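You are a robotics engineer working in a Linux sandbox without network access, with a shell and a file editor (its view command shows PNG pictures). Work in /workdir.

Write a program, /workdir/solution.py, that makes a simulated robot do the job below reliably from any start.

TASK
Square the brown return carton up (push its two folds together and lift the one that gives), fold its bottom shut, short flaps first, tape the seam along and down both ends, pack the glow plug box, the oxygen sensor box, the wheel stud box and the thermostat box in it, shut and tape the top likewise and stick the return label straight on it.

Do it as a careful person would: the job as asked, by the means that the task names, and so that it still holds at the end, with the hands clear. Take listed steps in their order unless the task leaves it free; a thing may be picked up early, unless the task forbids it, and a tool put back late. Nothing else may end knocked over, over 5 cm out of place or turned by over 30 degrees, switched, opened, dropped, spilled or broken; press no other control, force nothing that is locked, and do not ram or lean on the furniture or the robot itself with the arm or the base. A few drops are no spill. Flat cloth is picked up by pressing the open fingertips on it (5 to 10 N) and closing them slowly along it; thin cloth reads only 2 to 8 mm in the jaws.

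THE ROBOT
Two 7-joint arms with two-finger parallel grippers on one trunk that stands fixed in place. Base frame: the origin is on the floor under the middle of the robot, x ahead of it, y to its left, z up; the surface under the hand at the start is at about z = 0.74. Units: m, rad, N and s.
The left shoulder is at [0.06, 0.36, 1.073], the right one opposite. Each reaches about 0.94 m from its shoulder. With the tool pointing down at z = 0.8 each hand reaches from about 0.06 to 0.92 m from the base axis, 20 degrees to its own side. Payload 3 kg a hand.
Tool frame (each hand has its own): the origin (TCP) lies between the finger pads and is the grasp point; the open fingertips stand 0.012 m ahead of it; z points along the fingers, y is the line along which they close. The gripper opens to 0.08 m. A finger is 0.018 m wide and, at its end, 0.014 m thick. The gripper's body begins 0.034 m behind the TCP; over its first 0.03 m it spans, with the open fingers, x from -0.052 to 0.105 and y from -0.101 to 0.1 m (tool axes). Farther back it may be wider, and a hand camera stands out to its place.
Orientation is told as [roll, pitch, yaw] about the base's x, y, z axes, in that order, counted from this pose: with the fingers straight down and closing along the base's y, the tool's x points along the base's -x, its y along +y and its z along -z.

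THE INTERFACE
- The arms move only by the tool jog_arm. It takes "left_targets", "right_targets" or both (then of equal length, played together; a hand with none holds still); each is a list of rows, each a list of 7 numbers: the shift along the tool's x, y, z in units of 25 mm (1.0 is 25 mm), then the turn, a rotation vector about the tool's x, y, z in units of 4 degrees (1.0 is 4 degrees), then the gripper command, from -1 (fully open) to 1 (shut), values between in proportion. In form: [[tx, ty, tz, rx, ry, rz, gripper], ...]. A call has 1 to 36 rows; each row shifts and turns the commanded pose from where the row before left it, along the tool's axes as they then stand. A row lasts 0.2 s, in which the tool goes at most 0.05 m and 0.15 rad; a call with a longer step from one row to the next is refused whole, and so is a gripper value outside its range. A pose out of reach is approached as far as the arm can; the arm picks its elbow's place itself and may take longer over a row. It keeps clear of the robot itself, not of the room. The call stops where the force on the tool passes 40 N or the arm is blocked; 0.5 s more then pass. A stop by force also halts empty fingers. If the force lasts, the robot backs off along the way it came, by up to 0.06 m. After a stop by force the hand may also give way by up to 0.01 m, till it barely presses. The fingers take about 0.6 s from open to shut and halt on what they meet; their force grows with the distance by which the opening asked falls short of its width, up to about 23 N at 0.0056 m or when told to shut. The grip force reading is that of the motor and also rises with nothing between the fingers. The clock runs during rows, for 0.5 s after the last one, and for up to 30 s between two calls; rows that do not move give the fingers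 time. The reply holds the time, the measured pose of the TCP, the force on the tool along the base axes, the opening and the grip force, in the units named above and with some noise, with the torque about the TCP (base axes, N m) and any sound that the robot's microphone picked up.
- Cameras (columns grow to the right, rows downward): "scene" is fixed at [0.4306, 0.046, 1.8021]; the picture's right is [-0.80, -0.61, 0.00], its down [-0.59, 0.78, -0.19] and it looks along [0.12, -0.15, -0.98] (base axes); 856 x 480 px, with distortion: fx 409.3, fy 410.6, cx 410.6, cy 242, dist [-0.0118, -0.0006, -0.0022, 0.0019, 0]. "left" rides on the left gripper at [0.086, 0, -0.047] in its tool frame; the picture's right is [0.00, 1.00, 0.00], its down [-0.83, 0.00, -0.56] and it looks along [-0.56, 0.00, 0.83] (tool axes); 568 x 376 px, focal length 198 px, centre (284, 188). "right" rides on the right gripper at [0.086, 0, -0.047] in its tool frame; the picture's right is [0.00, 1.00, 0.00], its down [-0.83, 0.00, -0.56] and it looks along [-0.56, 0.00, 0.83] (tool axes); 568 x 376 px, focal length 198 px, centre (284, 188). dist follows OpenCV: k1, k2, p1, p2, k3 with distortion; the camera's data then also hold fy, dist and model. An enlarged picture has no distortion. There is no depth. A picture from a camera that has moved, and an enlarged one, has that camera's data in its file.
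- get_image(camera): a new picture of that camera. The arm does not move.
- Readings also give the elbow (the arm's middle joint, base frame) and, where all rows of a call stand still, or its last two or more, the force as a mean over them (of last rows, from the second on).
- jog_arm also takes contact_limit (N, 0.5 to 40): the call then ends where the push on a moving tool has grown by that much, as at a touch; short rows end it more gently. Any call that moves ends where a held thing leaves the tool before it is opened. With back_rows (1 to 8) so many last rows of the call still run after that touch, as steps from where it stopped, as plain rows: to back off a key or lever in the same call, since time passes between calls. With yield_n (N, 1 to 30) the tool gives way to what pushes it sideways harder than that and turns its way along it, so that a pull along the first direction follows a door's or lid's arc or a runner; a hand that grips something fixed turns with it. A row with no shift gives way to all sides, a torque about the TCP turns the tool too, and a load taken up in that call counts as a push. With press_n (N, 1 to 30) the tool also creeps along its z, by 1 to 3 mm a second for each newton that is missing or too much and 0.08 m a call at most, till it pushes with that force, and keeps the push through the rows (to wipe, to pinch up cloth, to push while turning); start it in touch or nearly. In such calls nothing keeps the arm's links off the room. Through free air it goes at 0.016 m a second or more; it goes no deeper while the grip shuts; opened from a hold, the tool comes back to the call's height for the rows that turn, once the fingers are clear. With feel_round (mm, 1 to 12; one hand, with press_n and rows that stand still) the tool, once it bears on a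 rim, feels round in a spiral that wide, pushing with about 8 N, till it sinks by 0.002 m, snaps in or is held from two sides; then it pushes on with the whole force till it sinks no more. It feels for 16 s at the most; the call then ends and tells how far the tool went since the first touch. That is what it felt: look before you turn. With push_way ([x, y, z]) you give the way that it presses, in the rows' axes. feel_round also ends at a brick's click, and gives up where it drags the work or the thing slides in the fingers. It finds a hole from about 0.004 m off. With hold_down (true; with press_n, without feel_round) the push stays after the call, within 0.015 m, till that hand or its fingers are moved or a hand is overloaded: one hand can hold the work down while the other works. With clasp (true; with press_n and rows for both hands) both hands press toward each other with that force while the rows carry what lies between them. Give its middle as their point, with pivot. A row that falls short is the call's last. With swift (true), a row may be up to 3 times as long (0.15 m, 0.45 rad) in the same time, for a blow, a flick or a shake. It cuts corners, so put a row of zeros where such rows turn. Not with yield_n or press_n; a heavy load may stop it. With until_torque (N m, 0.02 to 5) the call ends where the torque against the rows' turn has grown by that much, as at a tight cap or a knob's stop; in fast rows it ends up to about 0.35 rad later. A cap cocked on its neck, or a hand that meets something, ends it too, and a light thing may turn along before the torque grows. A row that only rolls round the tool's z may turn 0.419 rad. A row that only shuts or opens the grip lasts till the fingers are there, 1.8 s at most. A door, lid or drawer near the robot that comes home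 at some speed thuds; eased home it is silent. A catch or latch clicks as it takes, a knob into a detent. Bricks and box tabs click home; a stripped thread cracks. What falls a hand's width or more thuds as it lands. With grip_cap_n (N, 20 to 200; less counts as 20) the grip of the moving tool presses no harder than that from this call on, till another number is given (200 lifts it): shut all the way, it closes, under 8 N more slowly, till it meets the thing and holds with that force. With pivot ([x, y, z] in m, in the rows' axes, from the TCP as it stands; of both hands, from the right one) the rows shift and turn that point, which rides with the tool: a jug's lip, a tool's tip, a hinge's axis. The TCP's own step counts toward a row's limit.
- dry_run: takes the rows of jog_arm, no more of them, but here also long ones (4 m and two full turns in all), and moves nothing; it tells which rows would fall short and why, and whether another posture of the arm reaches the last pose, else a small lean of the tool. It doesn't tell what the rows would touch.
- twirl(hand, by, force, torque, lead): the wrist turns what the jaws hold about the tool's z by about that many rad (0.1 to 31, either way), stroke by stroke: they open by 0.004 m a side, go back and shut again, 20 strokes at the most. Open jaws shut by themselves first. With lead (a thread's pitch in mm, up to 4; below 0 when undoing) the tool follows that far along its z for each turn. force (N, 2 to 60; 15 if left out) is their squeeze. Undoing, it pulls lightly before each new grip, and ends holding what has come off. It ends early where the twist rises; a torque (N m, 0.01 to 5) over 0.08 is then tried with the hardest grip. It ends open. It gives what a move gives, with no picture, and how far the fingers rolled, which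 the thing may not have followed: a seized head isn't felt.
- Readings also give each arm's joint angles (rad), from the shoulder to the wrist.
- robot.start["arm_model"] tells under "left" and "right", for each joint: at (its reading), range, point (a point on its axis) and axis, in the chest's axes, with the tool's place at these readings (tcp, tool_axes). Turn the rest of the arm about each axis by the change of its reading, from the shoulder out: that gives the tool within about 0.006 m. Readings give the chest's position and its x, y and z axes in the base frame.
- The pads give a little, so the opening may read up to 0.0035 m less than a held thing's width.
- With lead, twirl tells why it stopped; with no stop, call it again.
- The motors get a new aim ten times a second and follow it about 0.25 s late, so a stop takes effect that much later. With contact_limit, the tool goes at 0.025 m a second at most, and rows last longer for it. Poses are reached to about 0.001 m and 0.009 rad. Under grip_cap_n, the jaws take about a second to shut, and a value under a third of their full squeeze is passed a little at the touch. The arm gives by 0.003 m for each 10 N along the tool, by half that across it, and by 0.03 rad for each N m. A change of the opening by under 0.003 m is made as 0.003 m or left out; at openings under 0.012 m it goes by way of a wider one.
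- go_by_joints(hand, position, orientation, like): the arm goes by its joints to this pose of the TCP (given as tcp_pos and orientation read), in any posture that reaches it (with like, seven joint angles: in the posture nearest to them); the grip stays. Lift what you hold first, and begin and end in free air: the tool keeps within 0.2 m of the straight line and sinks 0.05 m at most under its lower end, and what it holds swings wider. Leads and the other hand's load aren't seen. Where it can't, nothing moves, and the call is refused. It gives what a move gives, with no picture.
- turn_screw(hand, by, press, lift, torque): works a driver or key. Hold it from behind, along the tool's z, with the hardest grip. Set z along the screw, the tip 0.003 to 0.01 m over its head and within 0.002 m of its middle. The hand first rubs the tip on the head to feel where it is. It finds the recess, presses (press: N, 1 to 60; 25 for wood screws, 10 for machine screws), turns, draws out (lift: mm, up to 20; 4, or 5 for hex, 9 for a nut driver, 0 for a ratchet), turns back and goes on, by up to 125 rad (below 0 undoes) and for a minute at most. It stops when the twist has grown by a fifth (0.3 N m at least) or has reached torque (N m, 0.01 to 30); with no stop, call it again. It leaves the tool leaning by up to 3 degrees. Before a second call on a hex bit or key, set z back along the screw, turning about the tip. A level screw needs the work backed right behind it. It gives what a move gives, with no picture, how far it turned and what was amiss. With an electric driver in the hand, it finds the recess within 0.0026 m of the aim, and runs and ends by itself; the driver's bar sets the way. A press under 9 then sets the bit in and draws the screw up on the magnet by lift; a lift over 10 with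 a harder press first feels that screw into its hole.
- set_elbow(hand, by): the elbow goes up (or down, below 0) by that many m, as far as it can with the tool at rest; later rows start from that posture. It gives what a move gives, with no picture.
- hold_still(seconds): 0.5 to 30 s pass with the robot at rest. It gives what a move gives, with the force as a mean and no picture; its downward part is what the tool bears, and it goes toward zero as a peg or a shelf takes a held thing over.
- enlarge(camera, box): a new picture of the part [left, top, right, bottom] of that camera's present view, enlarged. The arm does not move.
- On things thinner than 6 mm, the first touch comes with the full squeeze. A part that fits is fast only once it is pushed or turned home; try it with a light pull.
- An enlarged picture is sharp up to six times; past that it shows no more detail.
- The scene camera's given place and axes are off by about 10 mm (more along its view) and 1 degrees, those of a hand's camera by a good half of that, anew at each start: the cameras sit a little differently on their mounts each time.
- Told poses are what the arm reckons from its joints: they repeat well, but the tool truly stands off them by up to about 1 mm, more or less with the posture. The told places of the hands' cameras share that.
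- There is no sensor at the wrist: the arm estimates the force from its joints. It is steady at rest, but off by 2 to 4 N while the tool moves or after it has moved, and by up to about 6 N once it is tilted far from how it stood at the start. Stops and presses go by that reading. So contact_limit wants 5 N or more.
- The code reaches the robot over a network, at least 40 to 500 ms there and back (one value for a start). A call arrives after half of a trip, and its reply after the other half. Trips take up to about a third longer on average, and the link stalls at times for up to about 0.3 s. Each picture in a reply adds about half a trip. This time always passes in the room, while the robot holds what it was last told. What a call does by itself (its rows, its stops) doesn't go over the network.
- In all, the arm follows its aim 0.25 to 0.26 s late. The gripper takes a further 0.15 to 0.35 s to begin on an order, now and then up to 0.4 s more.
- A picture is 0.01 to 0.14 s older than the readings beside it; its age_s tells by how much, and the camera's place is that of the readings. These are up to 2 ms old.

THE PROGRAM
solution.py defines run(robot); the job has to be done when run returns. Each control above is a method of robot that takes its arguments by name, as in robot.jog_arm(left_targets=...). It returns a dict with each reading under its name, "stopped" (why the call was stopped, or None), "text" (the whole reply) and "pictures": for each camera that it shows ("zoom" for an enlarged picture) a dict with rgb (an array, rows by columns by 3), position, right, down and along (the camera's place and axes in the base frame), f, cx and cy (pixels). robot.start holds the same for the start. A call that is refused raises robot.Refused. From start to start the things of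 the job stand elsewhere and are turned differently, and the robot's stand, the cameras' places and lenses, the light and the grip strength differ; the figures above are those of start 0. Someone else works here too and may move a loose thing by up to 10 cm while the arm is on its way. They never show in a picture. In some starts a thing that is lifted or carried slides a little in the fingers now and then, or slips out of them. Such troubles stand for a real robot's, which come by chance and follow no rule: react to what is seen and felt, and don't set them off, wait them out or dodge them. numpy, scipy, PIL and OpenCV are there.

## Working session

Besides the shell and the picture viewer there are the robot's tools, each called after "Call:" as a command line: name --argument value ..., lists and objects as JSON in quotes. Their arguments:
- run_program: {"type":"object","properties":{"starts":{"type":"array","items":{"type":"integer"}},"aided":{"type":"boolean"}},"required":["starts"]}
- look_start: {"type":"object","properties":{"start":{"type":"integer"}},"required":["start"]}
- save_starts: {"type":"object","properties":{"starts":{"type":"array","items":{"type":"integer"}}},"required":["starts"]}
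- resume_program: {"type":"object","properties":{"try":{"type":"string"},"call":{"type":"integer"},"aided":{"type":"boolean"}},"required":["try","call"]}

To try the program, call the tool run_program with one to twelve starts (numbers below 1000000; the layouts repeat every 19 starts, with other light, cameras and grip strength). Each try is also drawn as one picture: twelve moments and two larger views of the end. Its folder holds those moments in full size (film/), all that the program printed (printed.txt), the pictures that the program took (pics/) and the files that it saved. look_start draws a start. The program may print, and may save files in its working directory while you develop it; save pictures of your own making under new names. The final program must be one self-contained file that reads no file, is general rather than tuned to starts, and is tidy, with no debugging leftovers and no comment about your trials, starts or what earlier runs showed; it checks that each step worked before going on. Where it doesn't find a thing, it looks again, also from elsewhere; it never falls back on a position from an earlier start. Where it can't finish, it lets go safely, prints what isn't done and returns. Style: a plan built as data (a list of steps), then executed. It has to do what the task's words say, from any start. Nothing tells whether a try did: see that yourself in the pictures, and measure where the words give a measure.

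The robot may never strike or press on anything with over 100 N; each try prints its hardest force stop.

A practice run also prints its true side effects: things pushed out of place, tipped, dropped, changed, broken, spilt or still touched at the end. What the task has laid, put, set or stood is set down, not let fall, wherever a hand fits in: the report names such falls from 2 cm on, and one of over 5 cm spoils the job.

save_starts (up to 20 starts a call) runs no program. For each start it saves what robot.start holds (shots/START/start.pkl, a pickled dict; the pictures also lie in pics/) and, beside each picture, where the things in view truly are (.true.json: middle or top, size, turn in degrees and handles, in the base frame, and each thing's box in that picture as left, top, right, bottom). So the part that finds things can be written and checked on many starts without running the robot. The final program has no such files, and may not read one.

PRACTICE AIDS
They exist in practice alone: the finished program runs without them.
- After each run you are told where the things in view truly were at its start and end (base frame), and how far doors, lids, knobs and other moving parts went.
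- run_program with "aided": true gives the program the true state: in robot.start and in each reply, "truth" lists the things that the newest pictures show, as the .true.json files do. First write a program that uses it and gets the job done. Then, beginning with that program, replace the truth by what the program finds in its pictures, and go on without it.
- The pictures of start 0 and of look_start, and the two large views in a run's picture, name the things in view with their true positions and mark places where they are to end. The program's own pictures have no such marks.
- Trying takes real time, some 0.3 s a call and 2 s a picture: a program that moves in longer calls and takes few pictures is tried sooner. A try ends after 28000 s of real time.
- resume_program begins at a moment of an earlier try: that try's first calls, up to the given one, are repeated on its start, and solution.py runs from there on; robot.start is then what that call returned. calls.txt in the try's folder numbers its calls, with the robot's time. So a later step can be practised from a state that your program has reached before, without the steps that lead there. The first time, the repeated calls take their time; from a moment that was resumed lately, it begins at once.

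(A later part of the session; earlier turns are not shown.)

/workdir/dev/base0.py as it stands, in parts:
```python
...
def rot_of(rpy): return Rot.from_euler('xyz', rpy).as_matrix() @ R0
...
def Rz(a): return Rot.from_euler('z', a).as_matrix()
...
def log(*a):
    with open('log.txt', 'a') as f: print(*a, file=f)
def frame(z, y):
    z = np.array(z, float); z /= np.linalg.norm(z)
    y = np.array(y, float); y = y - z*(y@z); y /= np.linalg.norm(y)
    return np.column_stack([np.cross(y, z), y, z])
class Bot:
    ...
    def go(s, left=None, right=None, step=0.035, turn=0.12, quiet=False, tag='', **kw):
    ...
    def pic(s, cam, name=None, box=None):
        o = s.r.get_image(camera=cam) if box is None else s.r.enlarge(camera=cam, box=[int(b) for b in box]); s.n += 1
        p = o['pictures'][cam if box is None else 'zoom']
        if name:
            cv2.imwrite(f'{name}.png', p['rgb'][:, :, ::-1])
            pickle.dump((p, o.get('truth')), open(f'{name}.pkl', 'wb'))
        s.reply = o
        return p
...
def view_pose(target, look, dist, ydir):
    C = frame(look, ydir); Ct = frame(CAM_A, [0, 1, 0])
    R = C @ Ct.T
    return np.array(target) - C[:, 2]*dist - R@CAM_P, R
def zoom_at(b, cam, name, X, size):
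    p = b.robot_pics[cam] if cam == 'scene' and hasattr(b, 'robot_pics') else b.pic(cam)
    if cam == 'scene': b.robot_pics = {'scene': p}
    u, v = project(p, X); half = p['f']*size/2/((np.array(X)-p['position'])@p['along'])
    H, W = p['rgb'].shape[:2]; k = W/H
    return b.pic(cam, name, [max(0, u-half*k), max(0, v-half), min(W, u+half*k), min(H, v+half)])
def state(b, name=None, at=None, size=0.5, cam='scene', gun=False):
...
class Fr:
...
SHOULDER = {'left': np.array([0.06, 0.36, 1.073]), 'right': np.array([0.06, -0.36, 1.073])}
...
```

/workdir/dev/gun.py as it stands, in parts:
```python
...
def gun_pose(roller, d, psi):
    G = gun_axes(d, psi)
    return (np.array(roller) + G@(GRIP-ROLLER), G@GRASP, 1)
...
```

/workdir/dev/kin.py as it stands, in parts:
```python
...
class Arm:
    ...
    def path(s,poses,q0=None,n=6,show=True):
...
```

```bash
cd /workdir/dev; cat > aik.py <<'EOF'
import numpy as np, sys
sys.path.insert(0,'/workdir/dev')
from base0 import *
exec(open('/workdir/dev/gun.py').read())
LO=np.array([-2.86,-1.73,-2.86,0.10,-2.86,-0.58,-3.65]); HI=np.array([2.86,1.73,2.86,3.04,2.86,3.12,2.08])
def RZ(a): c,s=np.cos(a),np.sin(a); o=np.zeros_like(a); return np.stack([np.stack([c,-s,o],-1),np.stack([s,c,o],-1),np.stack([o,o,o+1],-1)],-2)
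def RY(a): c,s=np.cos(a),np.sin(a); o=np.zeros_like(a); return np.stack([np.stack([c,o,s],-1),np.stack([o,o+1,o],-1),np.stack([-s,o,c],-1)],-2)
U=np.array([0.0825,0,0.316]); V=np.array([-0.0825,0,0.384])
def wrap(a,lo): return (a-lo)%(2*np.pi)+lo
def solve(h,p,R,n=120):
    q7=np.linspace(LO[6],HI[6],n); R6=R@RZ(-q7); w=p-R6@np.array([-0.088,0,0.207])-SHOULDER[h]
    c=((w*w).sum(1)-U@U-V@V)/(2*np.linalg.norm(U)*np.linalg.norm(V))
    q4=np.arccos(np.clip(c,-1,1))+np.arctan2(U[0],U[2])-np.arctan2(V[0],V[2])
    v4=RY(-q4)@U+V; v6=np.einsum('nji,nj->ni',R6,w); r=np.hypot(v6[:,0],v6[:,2]); ok=(abs(c)<1)&(abs(v4[:,2])<r); out=[]
    for s in (1,-1):
        q6=wrap(np.arctan2(-v6[:,0],v6[:,2])+s*np.arccos(np.clip(v4[:,2]/r,-1,1)),-1.87)
        v5=np.einsum('nij,nj->ni',RY(q6),v6); q5=wrap(np.arctan2(v4[:,1],v4[:,0])-np.arctan2(v5[:,1],v5[:,0]),-np.pi)
        R3=R6@RY(-q6)@RZ(-q5)@RY(-q4)
        for t in (1,-1):
            q2=t*np.arccos(np.clip(R3[:,2,2],-1,1)); q1=np.arctan2(t*R3[:,1,2],t*R3[:,0,2]); q3=np.arctan2(t*R3[:,2,1],-t*R3[:,2,0])
            out.append(np.column_stack([q1,q2,q3,q4,q5,q6,q7,SHOULDER[h]+R3@U,SHOULDER[h]+w])[ok])
    Q=np.vstack(out); m=np.minimum(Q[:,:7]-LO,HI-Q[:,:7]).min(1)
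    return Q[m>0],m[m>0]
def dense(path,step=0.02,turn=0.08):
    out=[path[0][:2]]
    for a,b in zip(path,path[1:]):
        rv=Rot.from_matrix(a[1].T@b[1]).as_rotvec(); n=max(1,int(np.ceil(max(np.linalg.norm(b[0]-a[0])/step,np.linalg.norm(rv)/turn))))
        out+=[(a[0]+(b[0]-a[0])*i/n,a[1]@Rot.from_rotvec(rv*i/n).as_matrix()) for i in range(1,n+1)]
    return out
def best_path(h,path,zmin=0.95):
    P=dense(path); layers=[]
    for p,R in P:
        Q,m=solve(h,p,R,240); k=Q[:,9]>zmin; Q,m=Q[k],m[k]
        if not len(Q): return None
        pen=0.02/(m+0.02)**2*0.05
        if not layers: cost=pen; back=None
        else:
            d=np.abs(Q[:,None,:7]-layers[-1][0][None,:,:7]); c=(d**2).sum(2)+np.where(d.max(2)>0.45,1e3,0)+layers[-1][2][None]
            back=c.argmin(1); cost=c.min(1)+pen
        layers.append((Q,m,cost,back))
    i=layers[-1][2].argmin(); tot=layers[-1][2][i]; out=[]
    for Q,m,cost,back in layers[::-1]:
        out.append(np.r_[Q[i],m[i]]); i=back[i] if back is not None else 0
    return tot,np.array(out[::-1])
def tape_path(C, top):
    d = C.R[:, 1]; G = lambda y, z, psi: gun_pose(C.p(0, y, z), d, psi)
    return [G(-0.16, top-0.04, -55), G(-0.135, top, -55), G(-0.12, top+0.012, 10), G(0, top+0.012, 10), G(0.12, top+0.012, 10),
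            G(0.14, top+0.01, 45), G(0.14, top, 72), G(0.135, top-0.045, 72)]
if __name__=='__main__':
    np.set_printoptions(precision=2,suppress=True,linewidth=200)
    for xs in (0.5,0.58,0.66):
      for ys in (-0.28,-0.18):
        for top in (0.1885,0.109):
            r=best_path('right',tape_path(Fr([xs,ys],0),top))
            if r is None: print(xs,ys,top,None); continue
            c,Q=r; print(xs,ys,top,'cost %.1f margin %.2f'%(c,Q[:,-1].min()),Q[0,:7],Q[len(Q)//2,:7],Q[-1,:7],'elbow',Q[0,7:10],Q[-1,7:10])
EOF
python3 aik.py
```

```text
0.5 -0.28 0.1885 cost 0.9 margin 0.21 [-2.12  1.35  1.19  2.2  -2.42 -0.33 -1.42] [-1.97  1.09  2.22  2.82 -2.17  0.93 -1.66] [-0.11  0.93  1.28  2.25 -2.23  2.05 -2.09] elbow [-0.04 -0.67  1.11] [ 0.33 -0.31  1.24]
0.5 -0.28 0.109 cost 1.3 margin 0.16 [-2.07  1.5   1.04  2.13 -2.41 -0.34 -1.61] [-1.92  0.97  2.04  2.88 -2.44  0.94 -1.42] [ 0.03  1.01  1.08  2.19 -2.27  2.04 -1.97] elbow [-0.03 -0.67  1.05] [ 0.35 -0.28  1.21]
0.5 -0.18 0.1885 cost 1.0 margin 0.19 [-2.2   1.54  1.26  2.45 -2.67 -0.03 -1.28] [-1.51  1.05  2.17  2.74 -2.12  1.28 -1.56] [ 0.21  1.    1.14  1.92 -2.21  2.03 -2.16] elbow [-0.06 -0.66  1.06] [ 0.32 -0.23  1.22]
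0.5 -0.18 0.109 cost 2.7 margin 0.03 [-2.19  1.7   1.1   2.35 -2.82 -0.06 -1.35] [-1.44  1.    1.96  2.81 -2.32  1.3  -1.4 ] [ 0.3   1.1   1.01  1.86 -2.25  2.02 -2.07] elbow [-0.06 -0.65  1.  ] [ 0.33 -0.2   1.18]
0.58 -0.28 0.1885 cost 0.6 margin 0.31 [-1.9   1.41  1.21  2.02 -2.37 -0.27 -1.42] [-1.66  1.12  1.97  2.61 -2.3   1.01 -1.73] [-0.14  0.96  1.21  2.1  -2.36  1.9  -2.19] elbow [ 0.03 -0.68  1.1 ] [ 0.34 -0.32  1.23]
0.58 -0.28 0.109 cost 1.0 margin 0.15 [-1.87  1.58  1.11  1.94 -2.42 -0.29 -1.54] [-1.6   1.15  1.77  2.66 -2.53  1.06 -1.61] [-0.01  1.03  1.02  2.04 -2.38  1.89 -2.07] elbow [ 0.04 -0.68  1.03] [ 0.35 -0.29  1.2 ]
0.58 -0.18 0.1885 cost 0.8 margin 0.14 [-1.95  1.59  1.32  2.24 -2.71  0.02 -1.18] [-1.31  1.11  1.94  2.55 -2.28  1.29 -1.66] [ 0.2   1.01  1.05  1.76 -2.28  1.87 -2.24] elbow [ 0.02 -0.68  1.05] [ 0.33 -0.23  1.21]
0.58 -0.18 0.109 cost 1013.1 margin 0.01 [-1.8   1.47  1.05  2.53 -0.67 -0.5  -3.29] [-1.27  1.09  1.76  2.6  -2.45  1.29 -1.52] [ 0.29  1.11  0.93  1.7  -2.31  1.85 -2.14] elbow [ 0.06 -0.69  1.07] [ 0.33 -0.21  1.17]
0.66 -0.28 0.1885 cost 0.6 margin 0.30 [-1.65  1.42  1.2   1.77 -2.33 -0.28 -1.37] [-1.5   0.89  1.8   2.34 -2.31  0.83 -1.64] [-0.06  0.92  1.03  1.88 -2.35  1.68 -2.21] elbow [ 0.11 -0.68  1.09] [ 0.34 -0.3   1.23]
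0.66 -0.28 0.109 cost 1.0 margin 0.14 [-1.62  1.59  1.13  1.69 -2.35 -0.3  -1.52] [-1.4   1.06  1.64  2.4  -2.54  0.95 -1.59] [ 0.08  0.99  0.85  1.82 -2.35  1.66 -2.09] elbow [ 0.12 -0.68  1.03] [ 0.35 -0.27  1.2 ]
0.66 -0.18 0.1885 cost 0.7 margin 0.14 [-1.7   1.59  1.35  1.99 -2.72  0.02 -1.11] [-1.18  1.    1.78  2.3  -2.31  1.13 -1.66] [ 0.24  1.05  0.95  1.54 -2.32  1.69 -2.31] elbow [ 0.1  -0.68  1.05] [ 0.33 -0.22  1.19]
0.66 -0.18 0.109 cost 1012.5 margin 0.02 [-1.59  1.51  1.12  2.3  -0.57 -0.47 -3.29] [-1.12  0.97  1.61  2.34 -2.46  1.11 -1.49] [ 0.32  1.15  0.83  1.47 -2.33  1.67 -2.21] elbow [ 0.13 -0.68  1.06] [ 0.34 -0.2   1.15]
```

```bash
cd /workdir/dev; cat > /tmp/s1.py <<'EOF'
from aik import *
for top in (0.109,):
  for a in (-20,-10,0,10,20,30):
    for xs in (0.5,0.58,0.66):
      row=[]
      for ys in (-0.30,-0.24,-0.18,-0.12,-0.06):
        r=best_path('right',tape_path(Fr([xs,ys],a*D),top))
        if r is None or r[0]>500: row.append('   --      '); continue
        c,Q=r; W=Q[:,10:13]; row.append('%.2f/%.2f  '%(Q[:,-1].min(),np.hypot(W[:,0],W[:,1]).min()))
      print(top,a,xs,' '.join(row))
EOF
PYTHONPATH=. python3 /tmp/s1.py; python3 - <<'EOF'
import json,glob,numpy as np
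for s in range(19):
    T={}
    for f in glob.glob(f'/workdir/shots/{s}/pics/*.true.json'):
        for t in json.load(open(f))['things']: T[t['name']]=t
    g=lambda n: '(%.2f,%.2f,%d)'%(*T[n]['centre'][:2],T[n]['yaw']) if n in T else '?'
    print(s,'blank',g('brown return carton'),'gun',g('red tape gun'),'feeder',g('label feeder'),[g(n+' box') for n in('glow plug','oxygen sensor','wheel stud','thermostat')])
EOF
grep -h -o "gap=0.02[0-9]* .*gf=[0-9.]*" ../runs/024_start12/log.txt | grep -o "gf=.*" | head -3
```

```text
0 blank (0.60,-0.17,-90) gun (0.61,-0.59,5) feeder (0.73,0.10,-90) ['(0.66,0.22,79)', '(0.60,0.03,47)', '(0.49,0.15,50)', '(0.49,0.04,131)']
1 blank (0.70,-0.07,-90) gun (0.71,-0.49,5) feeder ? ['(0.55,0.18,175)', '(0.69,0.14,-120)', '(0.59,0.32,-155)', '(0.68,0.35,-151)']
2 blank (0.50,-0.10,-84) gun ? feeder (0.72,0.11,-97) ['(0.54,0.11,-47)', '(0.71,0.29,155)', '(0.45,0.32,45)', '(0.60,0.25,-112)']
3 blank (0.63,-0.24,-102) gun ? feeder (0.66,0.04,-74) ['(0.57,0.25,-81)', '(0.48,0.05,-77)', '(0.65,0.23,23)', '(0.46,-0.11,-2)']
4 blank (0.55,-0.26,-87) gun ? feeder (0.75,0.01,-74) ['(0.52,0.25,-32)', '(0.60,0.10,95)', '(0.70,0.17,36)', '(0.59,-0.06,-24)']
5 blank (0.68,-0.20,-89) gun ? feeder (0.75,0.13,-117) ['(0.51,0.06,46)', '(0.74,-0.03,-5)', '(0.54,0.18,-129)', '(0.62,0.01,96)']
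6 blank (0.40,-0.19,-87) gun (0.46,-0.59,5) feeder (0.58,0.10,-90) ['(0.30,0.08,73)', '(0.42,0.05,-93)', '(0.36,0.18,-179)', '(0.41,0.26,1)']
7 blank (0.63,-0.09,-91) gun ? feeder (0.66,0.13,-69) ['(0.41,-0.15,36)', '(0.48,0.10,-94)', '(0.40,0.20,-68)', '(0.42,-0.03,-48)']
8 blank (0.74,-0.17,-93) gun ? feeder (0.90,0.04,-105) ['(0.60,0.11,-115)', '(0.64,0.23,-16)', '(0.74,0.11,43)', '(0.73,0.01,-116)']
9 blank (0.60,-0.12,-90) gun ? feeder (0.73,0.14,-90) ['(0.45,0.27,-112)', '(0.68,0.27,120)', '(0.54,0.32,-87)', '(0.56,0.07,-117)']
10 blank (0.69,-0.20,-74) gun ? feeder (0.86,0.09,-88) ['(0.59,0.06,-88)', '(0.71,0.00,163)', '(0.72,0.09,92)', '(0.68,0.29,15)']
11 blank (0.45,-0.12,-76) gun (0.63,-0.51,32) feeder (0.71,0.07,-118) ['(0.55,0.07,160)', '(0.54,0.17,164)', '(0.41,0.15,14)', '(0.53,0.30,-162)']
12 blank (0.60,-0.26,-98) gun ? feeder (0.81,-0.01,-116) ['(0.58,0.06,-21)', '(0.53,0.19,28)', '(0.68,-0.04,98)', '(0.67,0.23,-20)']
13 blank (0.70,-0.16,-113) gun ? feeder (0.88,0.11,-86) ['(0.69,0.31,-58)', '(0.64,0.05,179)', '(0.58,0.16,-109)', '(0.71,0.19,-84)']
14 blank (0.57,-0.11,-81) gun (0.69,-0.47,24) feeder ? ['(0.60,0.12,-102)', '(0.52,0.29,-149)', '(0.65,0.28,-98)', '(0.51,0.18,178)']
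15 blank ? gun ? feeder ? ['(0.52,-0.04,-88)', '(0.62,-0.09,-2)', '(0.54,0.12,-141)', '(0.67,-0.00,104)']
16 blank (0.60,-0.18,-89) gun ? feeder (0.80,0.08,-74) ['(0.62,0.16,-122)', '(0.66,0.01,-176)', '(0.70,0.28,-57)', '(0.53,0.05,1)']
17 blank (0.58,-0.26,-66) gun (0.72,-0.60,0) feeder ? ['(0.69,0.20,16)', '(0.65,-0.01,30)', '(0.56,0.10,-56)', '(0.70,0.11,90)']
18 blank (0.71,-0.20,-88) gun ? feeder (0.85,0.08,-117) ['(0.56,-0.02,100)', '(0.71,0.00,-104)', '(0.62,0.24,-153)', '(0.72,0.18,-163)']
gf=21.8
gf=21.8
gf=21.7Traceback (most recent call last):
  File "/tmp/s1.py", line 1, in <module>
    from aik import *
  File "/workdir/dev/aik.py", line 3, in <module>
    from base0 import *
  File "/workdir/dev/base0.py", line 1, in <module>
    import numpy as np, cv2, pickle
ModuleNotFoundError: No module named 'cv2'
```

```bash
cd /workdir/dev; echo $PYTHONPATH; cp /tmp/s1.py s1.py; python3 s1.py
```

```text
0.109 -20 0.5 0.05/0.39      --          --          --          --      
0.109 -20 0.58    --          --          --          --          --      
0.109 -20 0.66    --          --          --          --          --      
0.109 -10 0.5 0.12/0.35   0.04/0.34      --          --          --      
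0.109 -10 0.58 0.03/0.42      --          --          --          --      
0.109 -10 0.66    --          --          --          --          --      
0.109 0 0.5 0.16/0.29   0.13/0.30   0.03/0.30      --          --      
0.109 0 0.58 0.21/0.37   0.06/0.38      --          --          --      
0.109 0 0.66 0.19/0.45   0.04/0.45      --          --          --      
0.109 10 0.5 0.09/0.25   0.16/0.24   0.15/0.26   0.03/0.27      --      
0.109 10 0.58 0.12/0.33   0.15/0.32   0.12/0.33   0.02/0.35      --      
0.109 10 0.66 0.12/0.41   0.08/0.40   0.16/0.41   0.02/0.42      --      
0.109 20 0.5 0.17/0.18   0.13/0.20   0.12/0.20   0.19/0.22   0.05/0.25  
0.109 20 0.58    --       0.16/0.27   0.08/0.30   0.19/0.30   0.07/0.32  
0.109 20 0.66    --       0.10/0.34   0.09/0.37   0.06/0.37   0.18/0.39  
0.109 30 0.5    --       0.13/0.13   0.16/0.15   0.09/0.18   0.18/0.20  
0.109 30 0.58    --          --       0.04/0.22   0.14/0.26   0.05/0.27  
0.109 30 0.66    --          --          --       0.12/0.32   0.06/0.36  
```

```bash
cd /workdir/dev; cat > s1.py <<'EOF'
import aik
from aik import *
def tp(C, top, p0, p1):
    d = C.R[:, 1]; G = lambda y, z, psi: aik.gun_pose(C.p(0, y, z), d, psi)
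    return [G(-0.15, top-0.04, p0), G(-0.135, top, p0), G(-0.12, top+0.012, 10), G(0, top+0.012, 10), G(0.12, top+0.012, 10),
            G(0.14, top+0.01, 45), G(0.14, top, p1), G(0.135, top-0.045, p1)]
for flip,pitch,p0 in ((0,20,-46),(1,30,-46),(1,30,-55)):
  aik.GRASP=rot_of([0,-pitch*D,0])@Rz(np.pi*flip); print('flip',flip,pitch,p0)
  for a in (0,10,20):
    for xs in (0.52,0.62):
      row=[]
      for ys in (-0.30,-0.24,-0.18,-0.12):
        r=best_path('right',tp(Fr([xs,ys],a*D),0.109,p0,70))
        if r is None or r[0]>500: row.append('   --      '); continue
        c,Q=r; W=Q[:,10:13]; row.append('%.2f/%.2f/%.1f '%(Q[:,-1].min(),np.hypot(W[:,0],W[:,1]).min(),c))
      print(a,xs,' '.join(row), np.round(Q[0,:7],1), np.round(Q[-1,:7],1))
EOF
python3 s1.py
```

```text
flip 0 20 -46
0 0.52 0.20/0.31/1.0  0.14/0.32/1.1  0.05/0.32/1.7     --       [-2.1  1.7  1.2  2.4 -2.8  0.1 -1.4] [ 0.3  1.1  1.   1.9 -2.3  2.  -2.1]
0 0.62 0.19/0.41/0.8  0.10/0.42/1.0  0.02/0.42/2.0     --       [-1.8  1.7  1.3  2.2 -2.8  0.1 -1.3] [ 0.3  1.1  0.9  1.6 -2.3  1.7 -2.1]
10 0.52 0.12/0.27/1.1  0.23/0.26/0.9  0.16/0.28/0.9  0.07/0.29/1.3  [-1.9  1.7  1.2  2.3 -2.8  0.1 -1.4] [ 0.4  1.1  1.   1.9 -2.3  1.9 -2.1]
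10 0.62 0.15/0.37/0.9  0.26/0.36/0.8  0.15/0.37/0.8  0.08/0.39/1.1  [-1.5  1.7  1.3  2.  -2.8  0.  -1.3] [ 0.4  1.   0.8  1.7 -2.3  1.7 -2.1]
20 0.52 0.14/0.20/1.1  0.16/0.22/0.9  0.23/0.22/0.8  0.19/0.24/0.8  [-1.6  1.5  1.2  2.  -2.6 -0.2 -1.5] [ 0.3  1.   1.   2.1 -2.4  1.9 -2. ]
20 0.62 0.03/0.33/2.1  0.16/0.31/1.0  0.13/0.32/0.9  0.25/0.33/0.7  [-1.3  1.5  1.1  1.7 -2.3 -0.3 -1.6] [ 0.2  1.   0.9  1.9 -2.4  1.7 -2.1]
flip 1 30 -46
0 0.52 0.17/0.33/1.0  0.24/0.33/0.8  0.24/0.33/0.8  0.20/0.34/0.9  [-2.   1.5  1.2  2.5 -2.6  0.1  1.7] [ 0.5  1.3  1.   1.4 -2.2  2.1  1. ]
0 0.62 0.17/0.42/0.7  0.35/0.42/0.6  0.28/0.43/0.6  0.20/0.43/0.7  [-1.7  1.5  1.3  2.2 -2.7  0.1  1.8] [ 0.5  1.3  0.9  1.2 -2.2  1.8  0.8]
10 0.52 0.20/0.27/1.2  0.13/0.27/1.0  0.28/0.29/0.8  0.33/0.30/0.7  [-1.7  1.4  1.2  2.3 -2.4 -0.1  1.6] [ 0.4  1.2  1.1  1.7 -2.2  2.   1. ]
10 0.62 0.19/0.36/0.9  0.17/0.37/0.9  0.21/0.38/0.6  0.36/0.39/0.6  [-1.4  1.4  1.1  1.9 -2.3 -0.2  1.6] [ 0.4  1.2  1.   1.5 -2.3  1.8  0.9]
20 0.52 0.12/0.23/1.1  0.21/0.22/1.2  0.18/0.23/1.0  0.20/0.25/0.7  [-1.4  1.2  1.1  1.9 -2.5 -0.4  1.8] [ 0.3  1.1  1.1  2.  -2.3  2.   1.1]
20 0.62 0.20/0.32/0.6  0.21/0.32/0.9  0.18/0.32/0.9  0.16/0.34/0.9  [-1.4  1.6  1.3  2.1 -0.9  0.1  0. ] [ 0.3  1.1  1.   1.8 -2.3  1.8  1. ]
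flip 1 30 -55
0 0.52 0.23/0.30/1.3  0.22/0.33/0.9  0.24/0.33/0.9  0.14/0.34/1.0  [-2.   1.6  1.1  2.4 -2.7 -0.   1.8] [ 0.5  1.3  1.   1.4 -2.2  2.1  1. ]
0 0.62 0.20/0.40/1.1  0.21/0.42/0.7  0.21/0.43/0.7  0.12/0.43/0.9  [-1.7  1.6  1.2  2.1 -2.7 -0.   2. ] [ 0.5  1.3  0.9  1.2 -2.2  1.8  0.8]
10 0.52 0.20/0.27/1.3  0.21/0.25/1.2  0.16/0.29/0.9  0.28/0.30/0.8  [-1.7  1.4  1.1  2.1 -2.4 -0.2  1.6] [ 0.4  1.2  1.1  1.7 -2.2  2.   1. ]
10 0.62 0.19/0.36/1.1  0.19/0.35/1.1  0.09/0.38/0.9  0.26/0.39/0.6  [-1.4  1.4  1.1  1.8 -2.4 -0.3  1.7] [ 0.4  1.2  1.   1.5 -2.3  1.8  0.9]
20 0.52 0.12/0.23/1.1  0.20/0.22/1.2  0.17/0.23/1.2  0.09/0.25/1.0  [-1.4  1.4  1.1  1.8 -2.6 -0.5  2. ] [ 0.3  1.1  1.1  2.  -2.3  2.   1.1]
20 0.62 0.20/0.32/0.7  0.20/0.32/1.0  0.18/0.32/1.1  0.20/0.32/1.1  [ 0.6  1.  -1.1  2.   2.3  1.6 -1.2] [ 2.1  1.5 -1.3  1.9 -0.2  0.4  0.6]
```

```bash
cd /workdir/dev
cat > e13.py <<'EOF'
def run(robot):
    b = Bot(robot)
    b.go(left=([0.35, 0.5, 1.1], rot_of([0, 0, 0])), right=([0.4, -0.5, 1.1], rot_of([0, 0, 0])), quiet=True)
    S = state(b); l = S['return label']; f = S['label feeder']; log(l, f)
    L = Fr(l['centre'], (l['yaw']+90)*D); at = L.p(-0.04, 0, 0.075)
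    zoom_at(b, 'scene', 'top', at, 0.25)
    b.go(right=view_pose(at, L.R@[0.15, 1, -0.25], 0.2, L.R@[-1, 0, 0]), tag='side'); zoom_at(b, 'right', 'side', at, 0.16)
    b.go(left=view_pose(at, L.R@[1, 0, -0.35], 0.22, L.R@[0, 1, 0]), tag='front'); zoom_at(b, 'left', 'front', at, 0.16)
    b.go(left=([0.45, 0.3, 1.05], rot_of([0, 0, 0])), quiet=True)
    log('RESUME', b.n)
EOF
cat base0.py e13.py > ../solution.py
```

```text
(no output)
```

Call:
run_program --starts '[9]' --aided true

```text
start 9: the program crashed; ended at 4 s after 2 calls; force stops 0; side effects: none; picture: runs/030_start9/film.png
truly, at the start (base frame, m): brown return carton middle [0.6, -0.115, 0.742], turned -90.0 degrees; glow plug box middle [0.446, 0.271, 0.754], turned -112.0 degrees; brown return carton inside top [0.555, -0.115, 0.828], turned -90.0 degrees; oxygen sensor box middle [0.683, 0.274, 0.762], turned 120.0 degrees; wheel stud box middle [0.542, 0.318, 0.76], turned -87.0 degrees; thermostat box middle [0.564, 0.074, 0.765], turned -117.0 degrees; return label middle [0.705, 0.145, 0.815], turned -90.0 degrees; brown return carton left bottom flap middle [0.51, -0.08, 0.749], turned to 0.0 degrees (shut 90.0, open 0.0); brown return carton front bottom flap middle [0.506, -0.115, 0.742], turned to 0.0 degrees (shut 90.0, open 0.0); brown return carton left wall middle [0.6, -0.08, 0.749], turned to 2.0 degrees (shut 90.0, open 0.0); brown return carton back bottom flap middle [0.506, -0.285, 0.752], turned to 0.0 degrees (shut 90.0, open 0.0); brown return carton back wall middle [0.6, -0.285, 0.752], turned to 178.0 degrees (shut 90.0, open 0.0); brown return carton left top flap middle [0.69, -0.08, 0.749], turned to 0.0 degrees (shut 90.0, open 0.0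); brown return carton front top flap middle [0.694, -0.115, 0.742], turned to 0.0 degrees (shut 90.0, open 0.0); brown return carton back top flap middle [0.694, -0.285, 0.752], turned to 0.0 degrees (shut 90.0, open 0.0); label feeder middle [0.731, 0.145, 0.777], turned -90.0 degrees
truly, at the end (base frame, m): brown return carton middle [0.6, -0.115, 0.742], turned -90.0 degrees; glow plug box middle [0.446, 0.271, 0.754], turned -112.0 degrees; brown return carton inside top [0.555, -0.115, 0.828], turned -90.0 degrees; oxygen sensor box middle [0.683, 0.274, 0.762], turned 120.0 degrees; wheel stud box middle [0.542, 0.318, 0.76], turned -87.0 degrees; thermostat box middle [0.564, 0.074, 0.765], turned -117.0 degrees; return label middle [0.705, 0.145, 0.815], turned -90.0 degrees; red tape gun middle [0.614, -0.538, 0.769], turned 5.0 degrees; brown return carton back bottom flap middle [0.506, -0.285, 0.752], turned to 0.0 degrees (shut 90.0, open 0.0)
truly, parts that move: brown return carton left bottom flap turns from 90 (shut) to 0 (open) degrees: 0 at the start, 0 to 0 on the way, 0 at the end; brown return carton front bottom flap turns from 90 (shut) to 0 (open) degrees: 0 at the start, 0 to 0 on the way, 0 at the end; brown return carton left wall turns from 90 (shut) to 0 (open) degrees: 2 at the start, 2 to 2 on the way, 2 at the end; brown return carton back bottom flap turns from 90 (shut) to 0 (open) degrees: 0 at the start, 0 to 0 on the way, 0 at the end; brown return carton back wall turns from 90 (shut) to 0 (open) degrees: 178 at the start, 178 to 178 on the way, 178 at the end; brown return carton left top flap turns from 90 (shut) to 0 (open) degrees: 0 at the start, 0 to 0 on the way, 0 at the end; brown return carton front top flap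 turns from 90 (shut) to 0 (open) degrees: 0 at the start, 0 to 0 on the way, 0 at the end; brown return carton back top flap turns from 90 (shut) to 0 (open) degrees: 0 at the start, 0 to 0 on the way, 0 at the end
Traceback (most recent call last):
  File "solution.py", line 129, in run
    S = state(b); l = S['return label']; f = S['label feeder']; log(l, f)
                                             ~^^^^^^^^^^^^^^^^
KeyError: 'label feeder'
```

```bash
cd /workdir/dev; ./L; ./M 3 640 top side front
```

```text
#2   S None bbf=0 root=[0.6,-0.115,0.742] yaw=-90.0 tilt=0
missing top.png
missing side.png
missing front.png[ WARN:0@0.019] global loadsave.cpp:275 findDecoder imread_('top.png'): can't open/read file: check file path/integrity
[ WARN:0@0.019] global loadsave.cpp:275 findDecoder imread_('side.png'): can't open/read file: check file path/integrity
[ WARN:0@0.019] global loadsave.cpp:275 findDecoder imread_('front.png'): can't open/read file: check file path/integrity
Traceback (most recent call last):
  File "/workdir/dev/mont.py", line 17, in <module>
    cv2.imwrite(out, np.vstack(rows))
                     ~~~~~~~~~^^^^^^
ValueError: need at least one array to concatenate
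```

View /workdir/view/a.png

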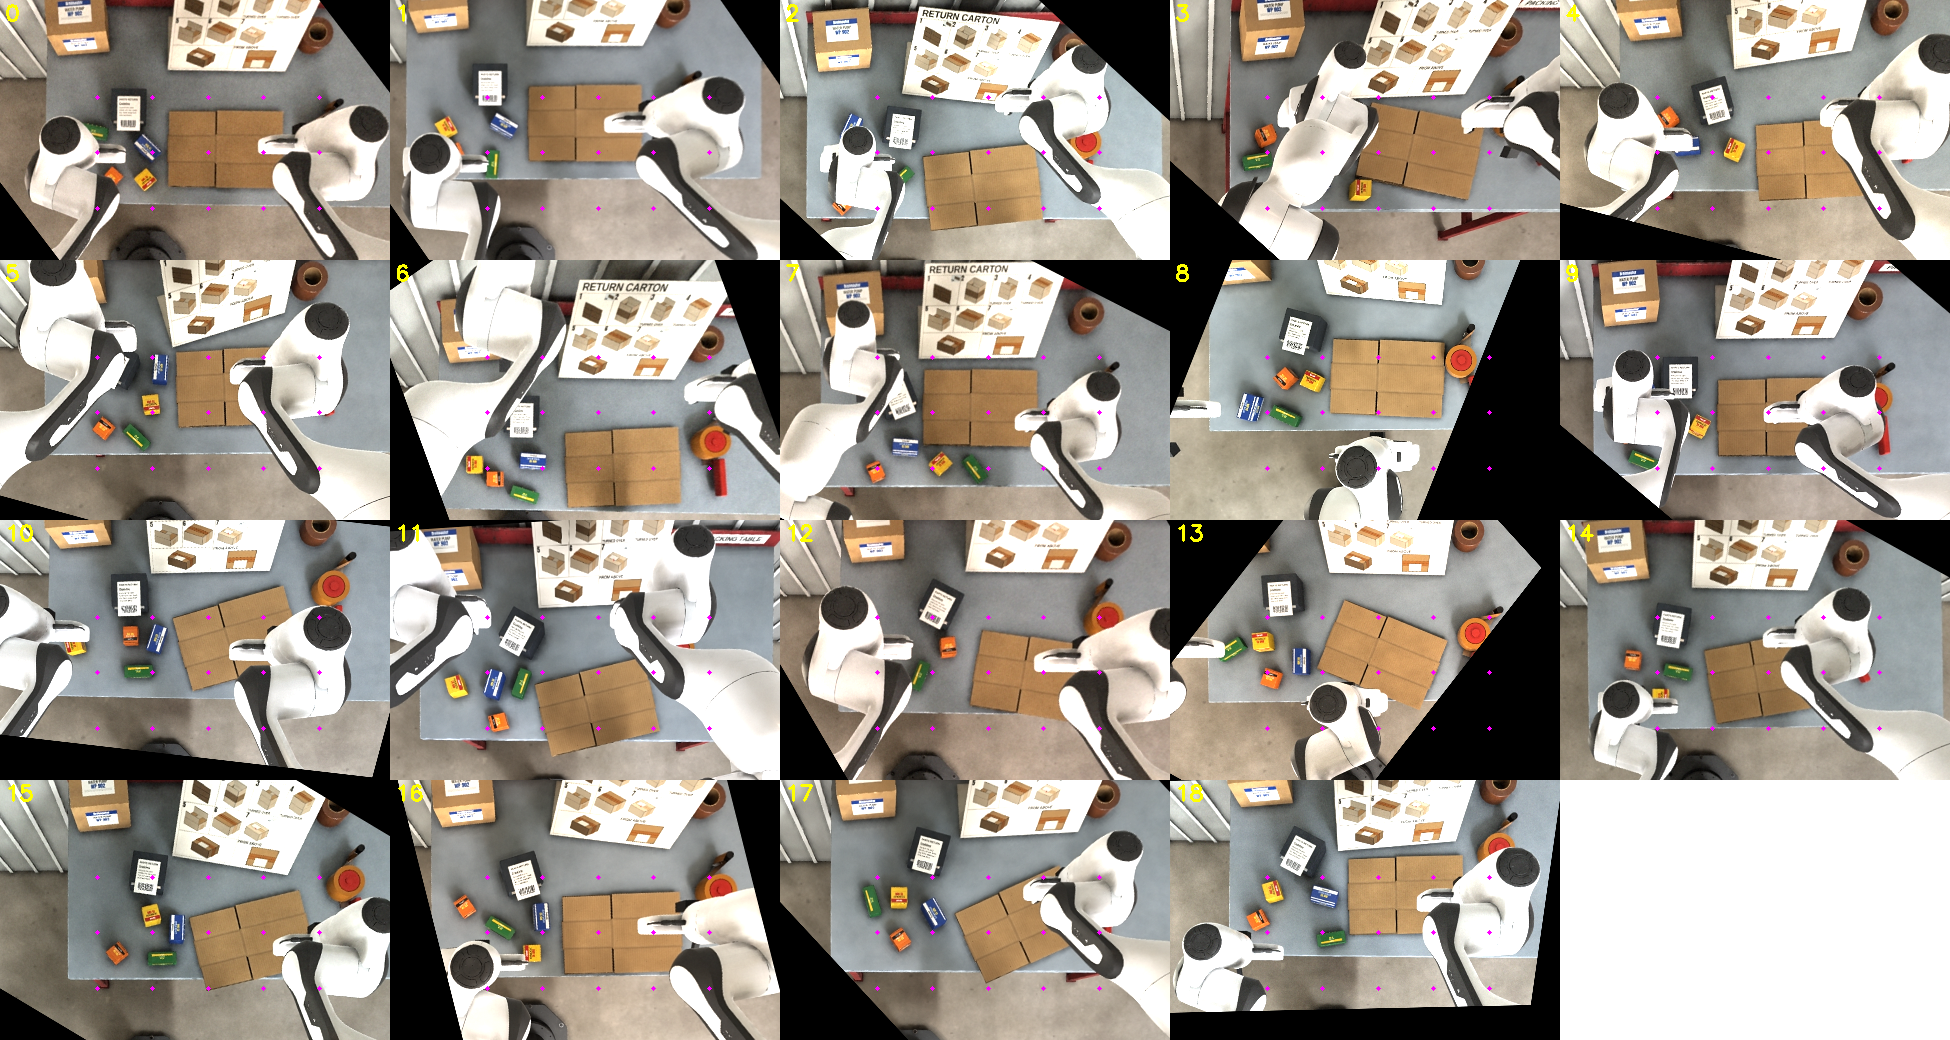

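```bash
cd /workdir/dev; sed -i 's|^d=\$(ls -d|rm -f /workdir/view/a.png; d=$(ls -d|' M; sed -i "s/; f = S\['label feeder'\]; log(l, f)/; log(l)/" e13.py; cat base0.py e13.py > ../solution.py
```

```text
(no output)
```

Call:
run_program --starts '[9]' --aided true

```text
start 9: the program ran to its end; ended at 19 s after 11 calls; force stops 0; side effects: none; picture: runs/031_start9/film.png
truly, at the start (base frame, m): brown return carton middle [0.6, -0.115, 0.742], turned -90.0 degrees; glow plug box middle [0.446, 0.271, 0.754], turned -112.0 degrees; brown return carton inside top [0.555, -0.115, 0.828], turned -90.0 degrees; oxygen sensor box middle [0.683, 0.274, 0.762], turned 120.0 degrees; wheel stud box middle [0.542, 0.318, 0.76], turned -87.0 degrees; thermostat box middle [0.564, 0.074, 0.765], turned -117.0 degrees; return label middle [0.705, 0.145, 0.815], turned -90.0 degrees; brown return carton left bottom flap middle [0.51, -0.08, 0.749], turned to 0.0 degrees (shut 90.0, open 0.0); brown return carton front bottom flap middle [0.506, -0.115, 0.742], turned to 0.0 degrees (shut 90.0, open 0.0); brown return carton left wall middle [0.6, -0.08, 0.749], turned to 2.0 degrees (shut 90.0, open 0.0); brown return carton back bottom flap middle [0.506, -0.285, 0.752], turned to 0.0 degrees (shut 90.0, open 0.0); brown return carton back wall middle [0.6, -0.285, 0.752], turned to 178.0 degrees (shut 90.0, open 0.0); brown return carton left top flap middle [0.69, -0.08, 0.749], turned to 0.0 degrees (shut 90.0, open 0.0); brown return carton front top flap middle [0.694, -0.115, 0.742], turned to 0.0 degrees (shut 90.0, open 0.0); brown return carton back top flap middle [0.694, -0.285, 0.752], turned to 0.0 degrees (shut 90.0, open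 0.0); label feeder middle [0.731, 0.145, 0.777], turned -90.0 degrees
truly, at the end (base frame, m): brown return carton middle [0.6, -0.115, 0.742], turned -90.0 degrees; glow plug box middle [0.446, 0.271, 0.754], turned -112.0 degrees; oxygen sensor box middle [0.683, 0.274, 0.762], turned 120.0 degrees; wheel stud box middle [0.542, 0.318, 0.76], turned -87.0 degrees; thermostat box middle [0.564, 0.074, 0.765], turned -117.0 degrees; return label middle [0.705, 0.145, 0.815], turned -90.0 degrees; label feeder middle [0.731, 0.145, 0.777], turned -90.0 degrees; brown return carton left top flap middle [0.69, -0.08, 0.749], turned to 0.0 degrees (shut 90.0, open 0.0); brown return carton left wall middle [0.6, -0.08, 0.749], turned to 2.0 degrees (shut 90.0, open 0.0); brown return carton front top flap middle [0.694, -0.115, 0.742], turned to 0.0 degrees (shut 90.0, open 0.0); brown return carton left bottom flap middle [0.51, -0.08, 0.749], turned to 0.0 degrees (shut 90.0, open 0.0); brown return carton front bottom flap middle [0.506, -0.115, 0.742], turned to 0.0 degrees (shut 90.0, open 0.0); brown return carton back top flap middle [0.694, -0.285, 0.752], turned to 0.0 degrees (shut 90.0, open 0.0); brown return carton back wall middle [0.6, -0.285, 0.752], turned to 178.0 degrees (shut 90.0, open 0.0); brown return carton back bottom flap middle [0.506, -0.285, 0.752], turned to 0.0 degrees (shut 90.0, open 0.0); leaflet middle [0.979, -0.2, 0.873], turned -90.0 degrees
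truly, parts that move: brown return carton left bottom flap turns from 90 (shut) to 0 (open) degrees: 0 at the start, 0 to 0 on the way, 0 at the end; brown return carton front bottom flap turns from 90 (shut) to 0 (open) degrees: 0 at the start, 0 to 0 on the way, 0 at the end; brown return carton left wall turns from 90 (shut) to 0 (open) degrees: 2 at the start, 2 to 2 on the way, 2 at the end; brown return carton back bottom flap turns from 90 (shut) to 0 (open) degrees: 0 at the start, 0 to 0 on the way, 0 at the end; brown return carton back wall turns from 90 (shut) to 0 (open) degrees: 178 at the start, 178 to 178 on the way, 178 at the end; brown return carton left top flap turns from 90 (shut) to 0 (open) degrees: 0 at the start, 0 to 0 on the way, 0 at the end; brown return carton front top flap turns from 90 (shut) to 0 (open) degrees: 0 at the start, 0 to 0 on the way, 0 at the end; brown return carton back top flap turns from 90 (shut) to 0 (open) degrees: 0 at the start, 0 to 0 on the way, 0 at the end
```

```bash
cd /workdir/dev; ./L; ./M 3 640 top side front
```

```text
#2   S None bbf=0 root=[0.6,-0.115,0.742] yaw=-90.0 tilt=0
{'name': 'return label', 'centre': [0.705, 0.145, 0.815], 'size': [0.076, 0.114, 0.0], 'yaw': -90.0, 'tilt': 0, 'foot_top_z': [0.814, 0.816]}
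#5 side r e=[-0.4,1.1,-0.3] a=0.4 F=[-0.6,0.2,0.8] gap=0.08
#8 front l e=[0.0,0.1,0.0] a=0.4 F=[-2.2,1.6,1.2] gap=0.08
RESUME 11
```

View /workdir/view/a.png

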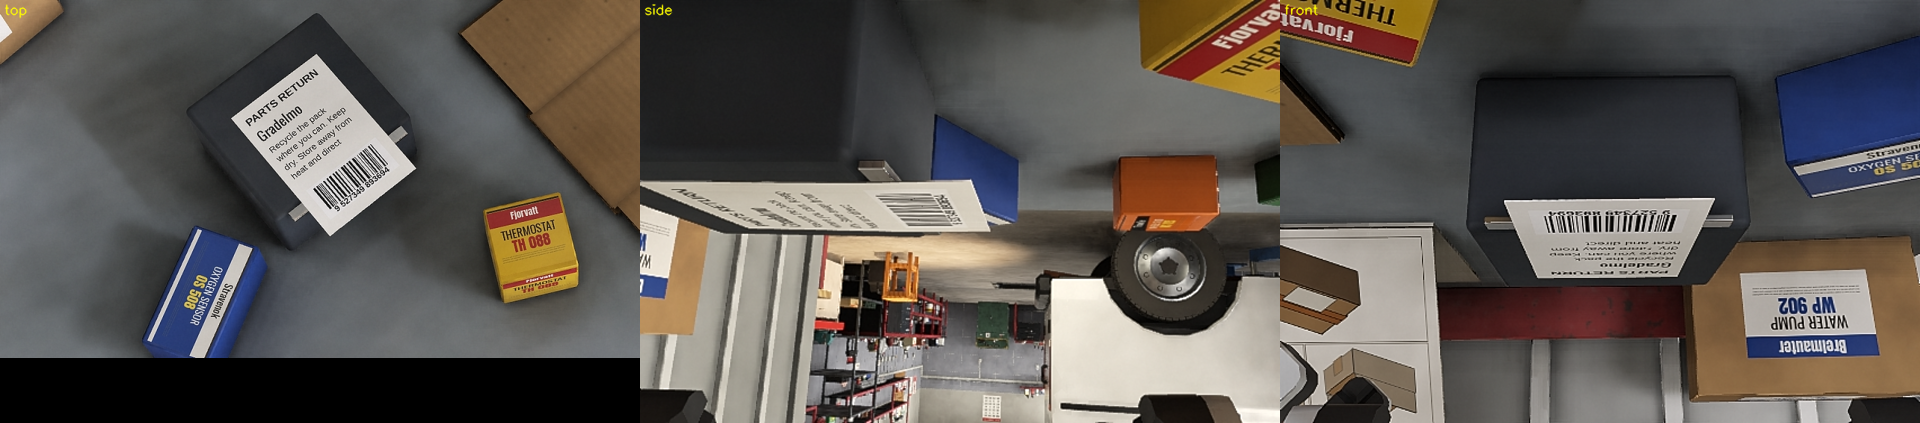

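```bash
cd /workdir/dev; cat > e14.py <<'EOF'
def lab_pose(L, x, z, tilt, g=None, y=0):
    R = L.R@frame([np.cos(tilt*D), 0, -np.sin(tilt*D)], [np.sin(tilt*D), 0, np.cos(tilt*D)])
    return (L.p(x, y, z) - R[:, 2]*0.012, R, g)
def lab(b, name, at, size=0.2):
    zoom_at(b, 'right', name, at, size)
    log(name, [t for t in b.reply['truth'] if 'label' in t['name']])
def run(robot):
    b = Bot(robot)
    L = Fr([0.705, 0.145], 0); at = L.p(-0.03, 0, 0.085)
    b.go(left=[lab_pose(L, -0.10, 0.2, 40, 0.4), lab_pose(L, -0.07, 0.082, 40)], tag='pre')
    b.go(left=lab_pose(L, -0.040, 0.075, 40), step=0.008, tag='in'); lab(b, 'a1', at, 0.14)
    b.go(left=lab_pose(L, -0.040, 0.075, 40, 1), tag='shut'); lab(b, 'a2', at, 0.14)
    b.go(left=lab_pose(L, -0.050, 0.095, 40, 1), step=0.004, tag='lift'); lab(b, 'a3', at, 0.14)
    b.go(left=lab_pose(L, -0.06, 0.13, 40, 1), step=0.006, tag='lift'); lab(b, 'a4', at+[0, 0, 0.02], 0.14)
    b.go(left=lab_pose(L, -0.06, 0.19, 40, 1), step=0.006, tag='lift'); lab(b, 'a5', at+[0, 0, 0.06], 0.16)
    b.pic('left', 'a6')
    log('RESUME', b.n)
EOF
cat base0.py e14.py > ../solution.py
```

```text
(no output)
```

Call:
resume_program --try "031_start9" --call 11 --aided true

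```text
start 9: the program ran to its end; ended at 42 s after 17 calls; force stops 0; side effects: pr label is still touched; picture: runs/032_start9/film.png
truly, at the start (base frame, m): brown return carton middle [0.6, -0.115, 0.742], turned -90.0 degrees; glow plug box middle [0.446, 0.271, 0.754], turned -112.0 degrees; brown return carton inside top [0.555, -0.115, 0.828], turned -90.0 degrees; oxygen sensor box middle [0.683, 0.274, 0.762], turned 120.0 degrees; wheel stud box middle [0.542, 0.318, 0.76], turned -87.0 degrees; thermostat box middle [0.564, 0.074, 0.765], turned -117.0 degrees; return label middle [0.705, 0.145, 0.815], turned -90.0 degrees; brown return carton left bottom flap middle [0.51, -0.08, 0.749], turned to 0.0 degrees (shut 90.0, open 0.0); brown return carton front bottom flap middle [0.506, -0.115, 0.742], turned to 0.0 degrees (shut 90.0, open 0.0); brown return carton left wall middle [0.6, -0.08, 0.749], turned to 2.0 degrees (shut 90.0, open 0.0); brown return carton back bottom flap middle [0.506, -0.285, 0.752], turned to 0.0 degrees (shut 90.0, open 0.0); brown return carton back wall middle [0.6, -0.285, 0.752], turned to 178.0 degrees (shut 90.0, open 0.0); brown return carton left top flap middle [0.69, -0.08, 0.749], turned to 0.0 degrees (shut 90.0, open 0.0); brown return carton front top flap middle [0.694, -0.115, 0.742], turned to 0.0 degrees (shut 90.0, open 0.0); brown return carton back top flap middle [0.694, -0.285, 0.752], turned to 0.0 degrees (shut 90.0, open 0.0); label feeder middle [0.731, 0.145, 0.777], turned -90.0 degrees
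truly, at the end (base frame, m): brown return carton middle [0.6, -0.115, 0.742], turned -90.0 degrees; glow plug box middle [0.446, 0.271, 0.754], turned -112.0 degrees; oxygen sensor box middle [0.683, 0.274, 0.762], turned 120.0 degrees; wheel stud box middle [0.542, 0.318, 0.76], turned -87.0 degrees; thermostat box middle [0.564, 0.074, 0.765], turned -117.0 degrees; return label middle [0.671, 0.145, 0.897], turned -90.0 degrees; label feeder middle [0.731, 0.145, 0.777], turned -90.0 degrees; brown return carton left top flap middle [0.69, -0.08, 0.749], turned to 0.0 degrees (shut 90.0, open 0.0); brown return carton left wall middle [0.6, -0.08, 0.749], turned to 2.0 degrees (shut 90.0, open 0.0); brown return carton front top flap middle [0.694, -0.115, 0.742], turned to 0.0 degrees (shut 90.0, open 0.0); brown return carton left bottom flap middle [0.51, -0.08, 0.749], turned to 0.0 degrees (shut 90.0, open 0.0); brown return carton front bottom flap middle [0.506, -0.115, 0.742], turned to 0.0 degrees (shut 90.0, open 0.0); brown return carton back top flap middle [0.694, -0.285, 0.752], turned to 0.0 degrees (shut 90.0, open 0.0); brown return carton back wall middle [0.6, -0.285, 0.752], turned to 178.0 degrees (shut 90.0, open 0.0); brown return carton back bottom flap middle [0.506, -0.285, 0.752], turned to 0.0 degrees (shut 90.0, open 0.0); leaflet middle [0.979, -0.2, 0.873], turned -90.0 degrees
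truly, parts that move: brown return carton left bottom flap turns from 90 (shut) to 0 (open) degrees: 0 at the start, 0 to 0 on the way, 0 at the end; brown return carton front bottom flap turns from 90 (shut) to 0 (open) degrees: 0 at the start, 0 to 0 on the way, 0 at the end; brown return carton left wall turns from 90 (shut) to 0 (open) degrees: 2 at the start, 2 to 2 on the way, 2 at the end; brown return carton back bottom flap turns from 90 (shut) to 0 (open) degrees: 0 at the start, 0 to 0 on the way, 0 at the end; brown return carton back wall turns from 90 (shut) to 0 (open) degrees: 178 at the start, 178 to 178 on the way, 178 at the end; brown return carton left top flap turns from 90 (shut) to 0 (open) degrees: 0 at the start, 0 to 0 on the way, 0 at the end; brown return carton front top flap turns from 90 (shut) to 0 (open) degrees: 0 at the start, 0 to 0 on the way, 0 at the end; brown return carton back top flap turns from 90 (shut) to 0 (open) degrees: 0 at the start, 0 to 0 on the way, 0 at the end
```

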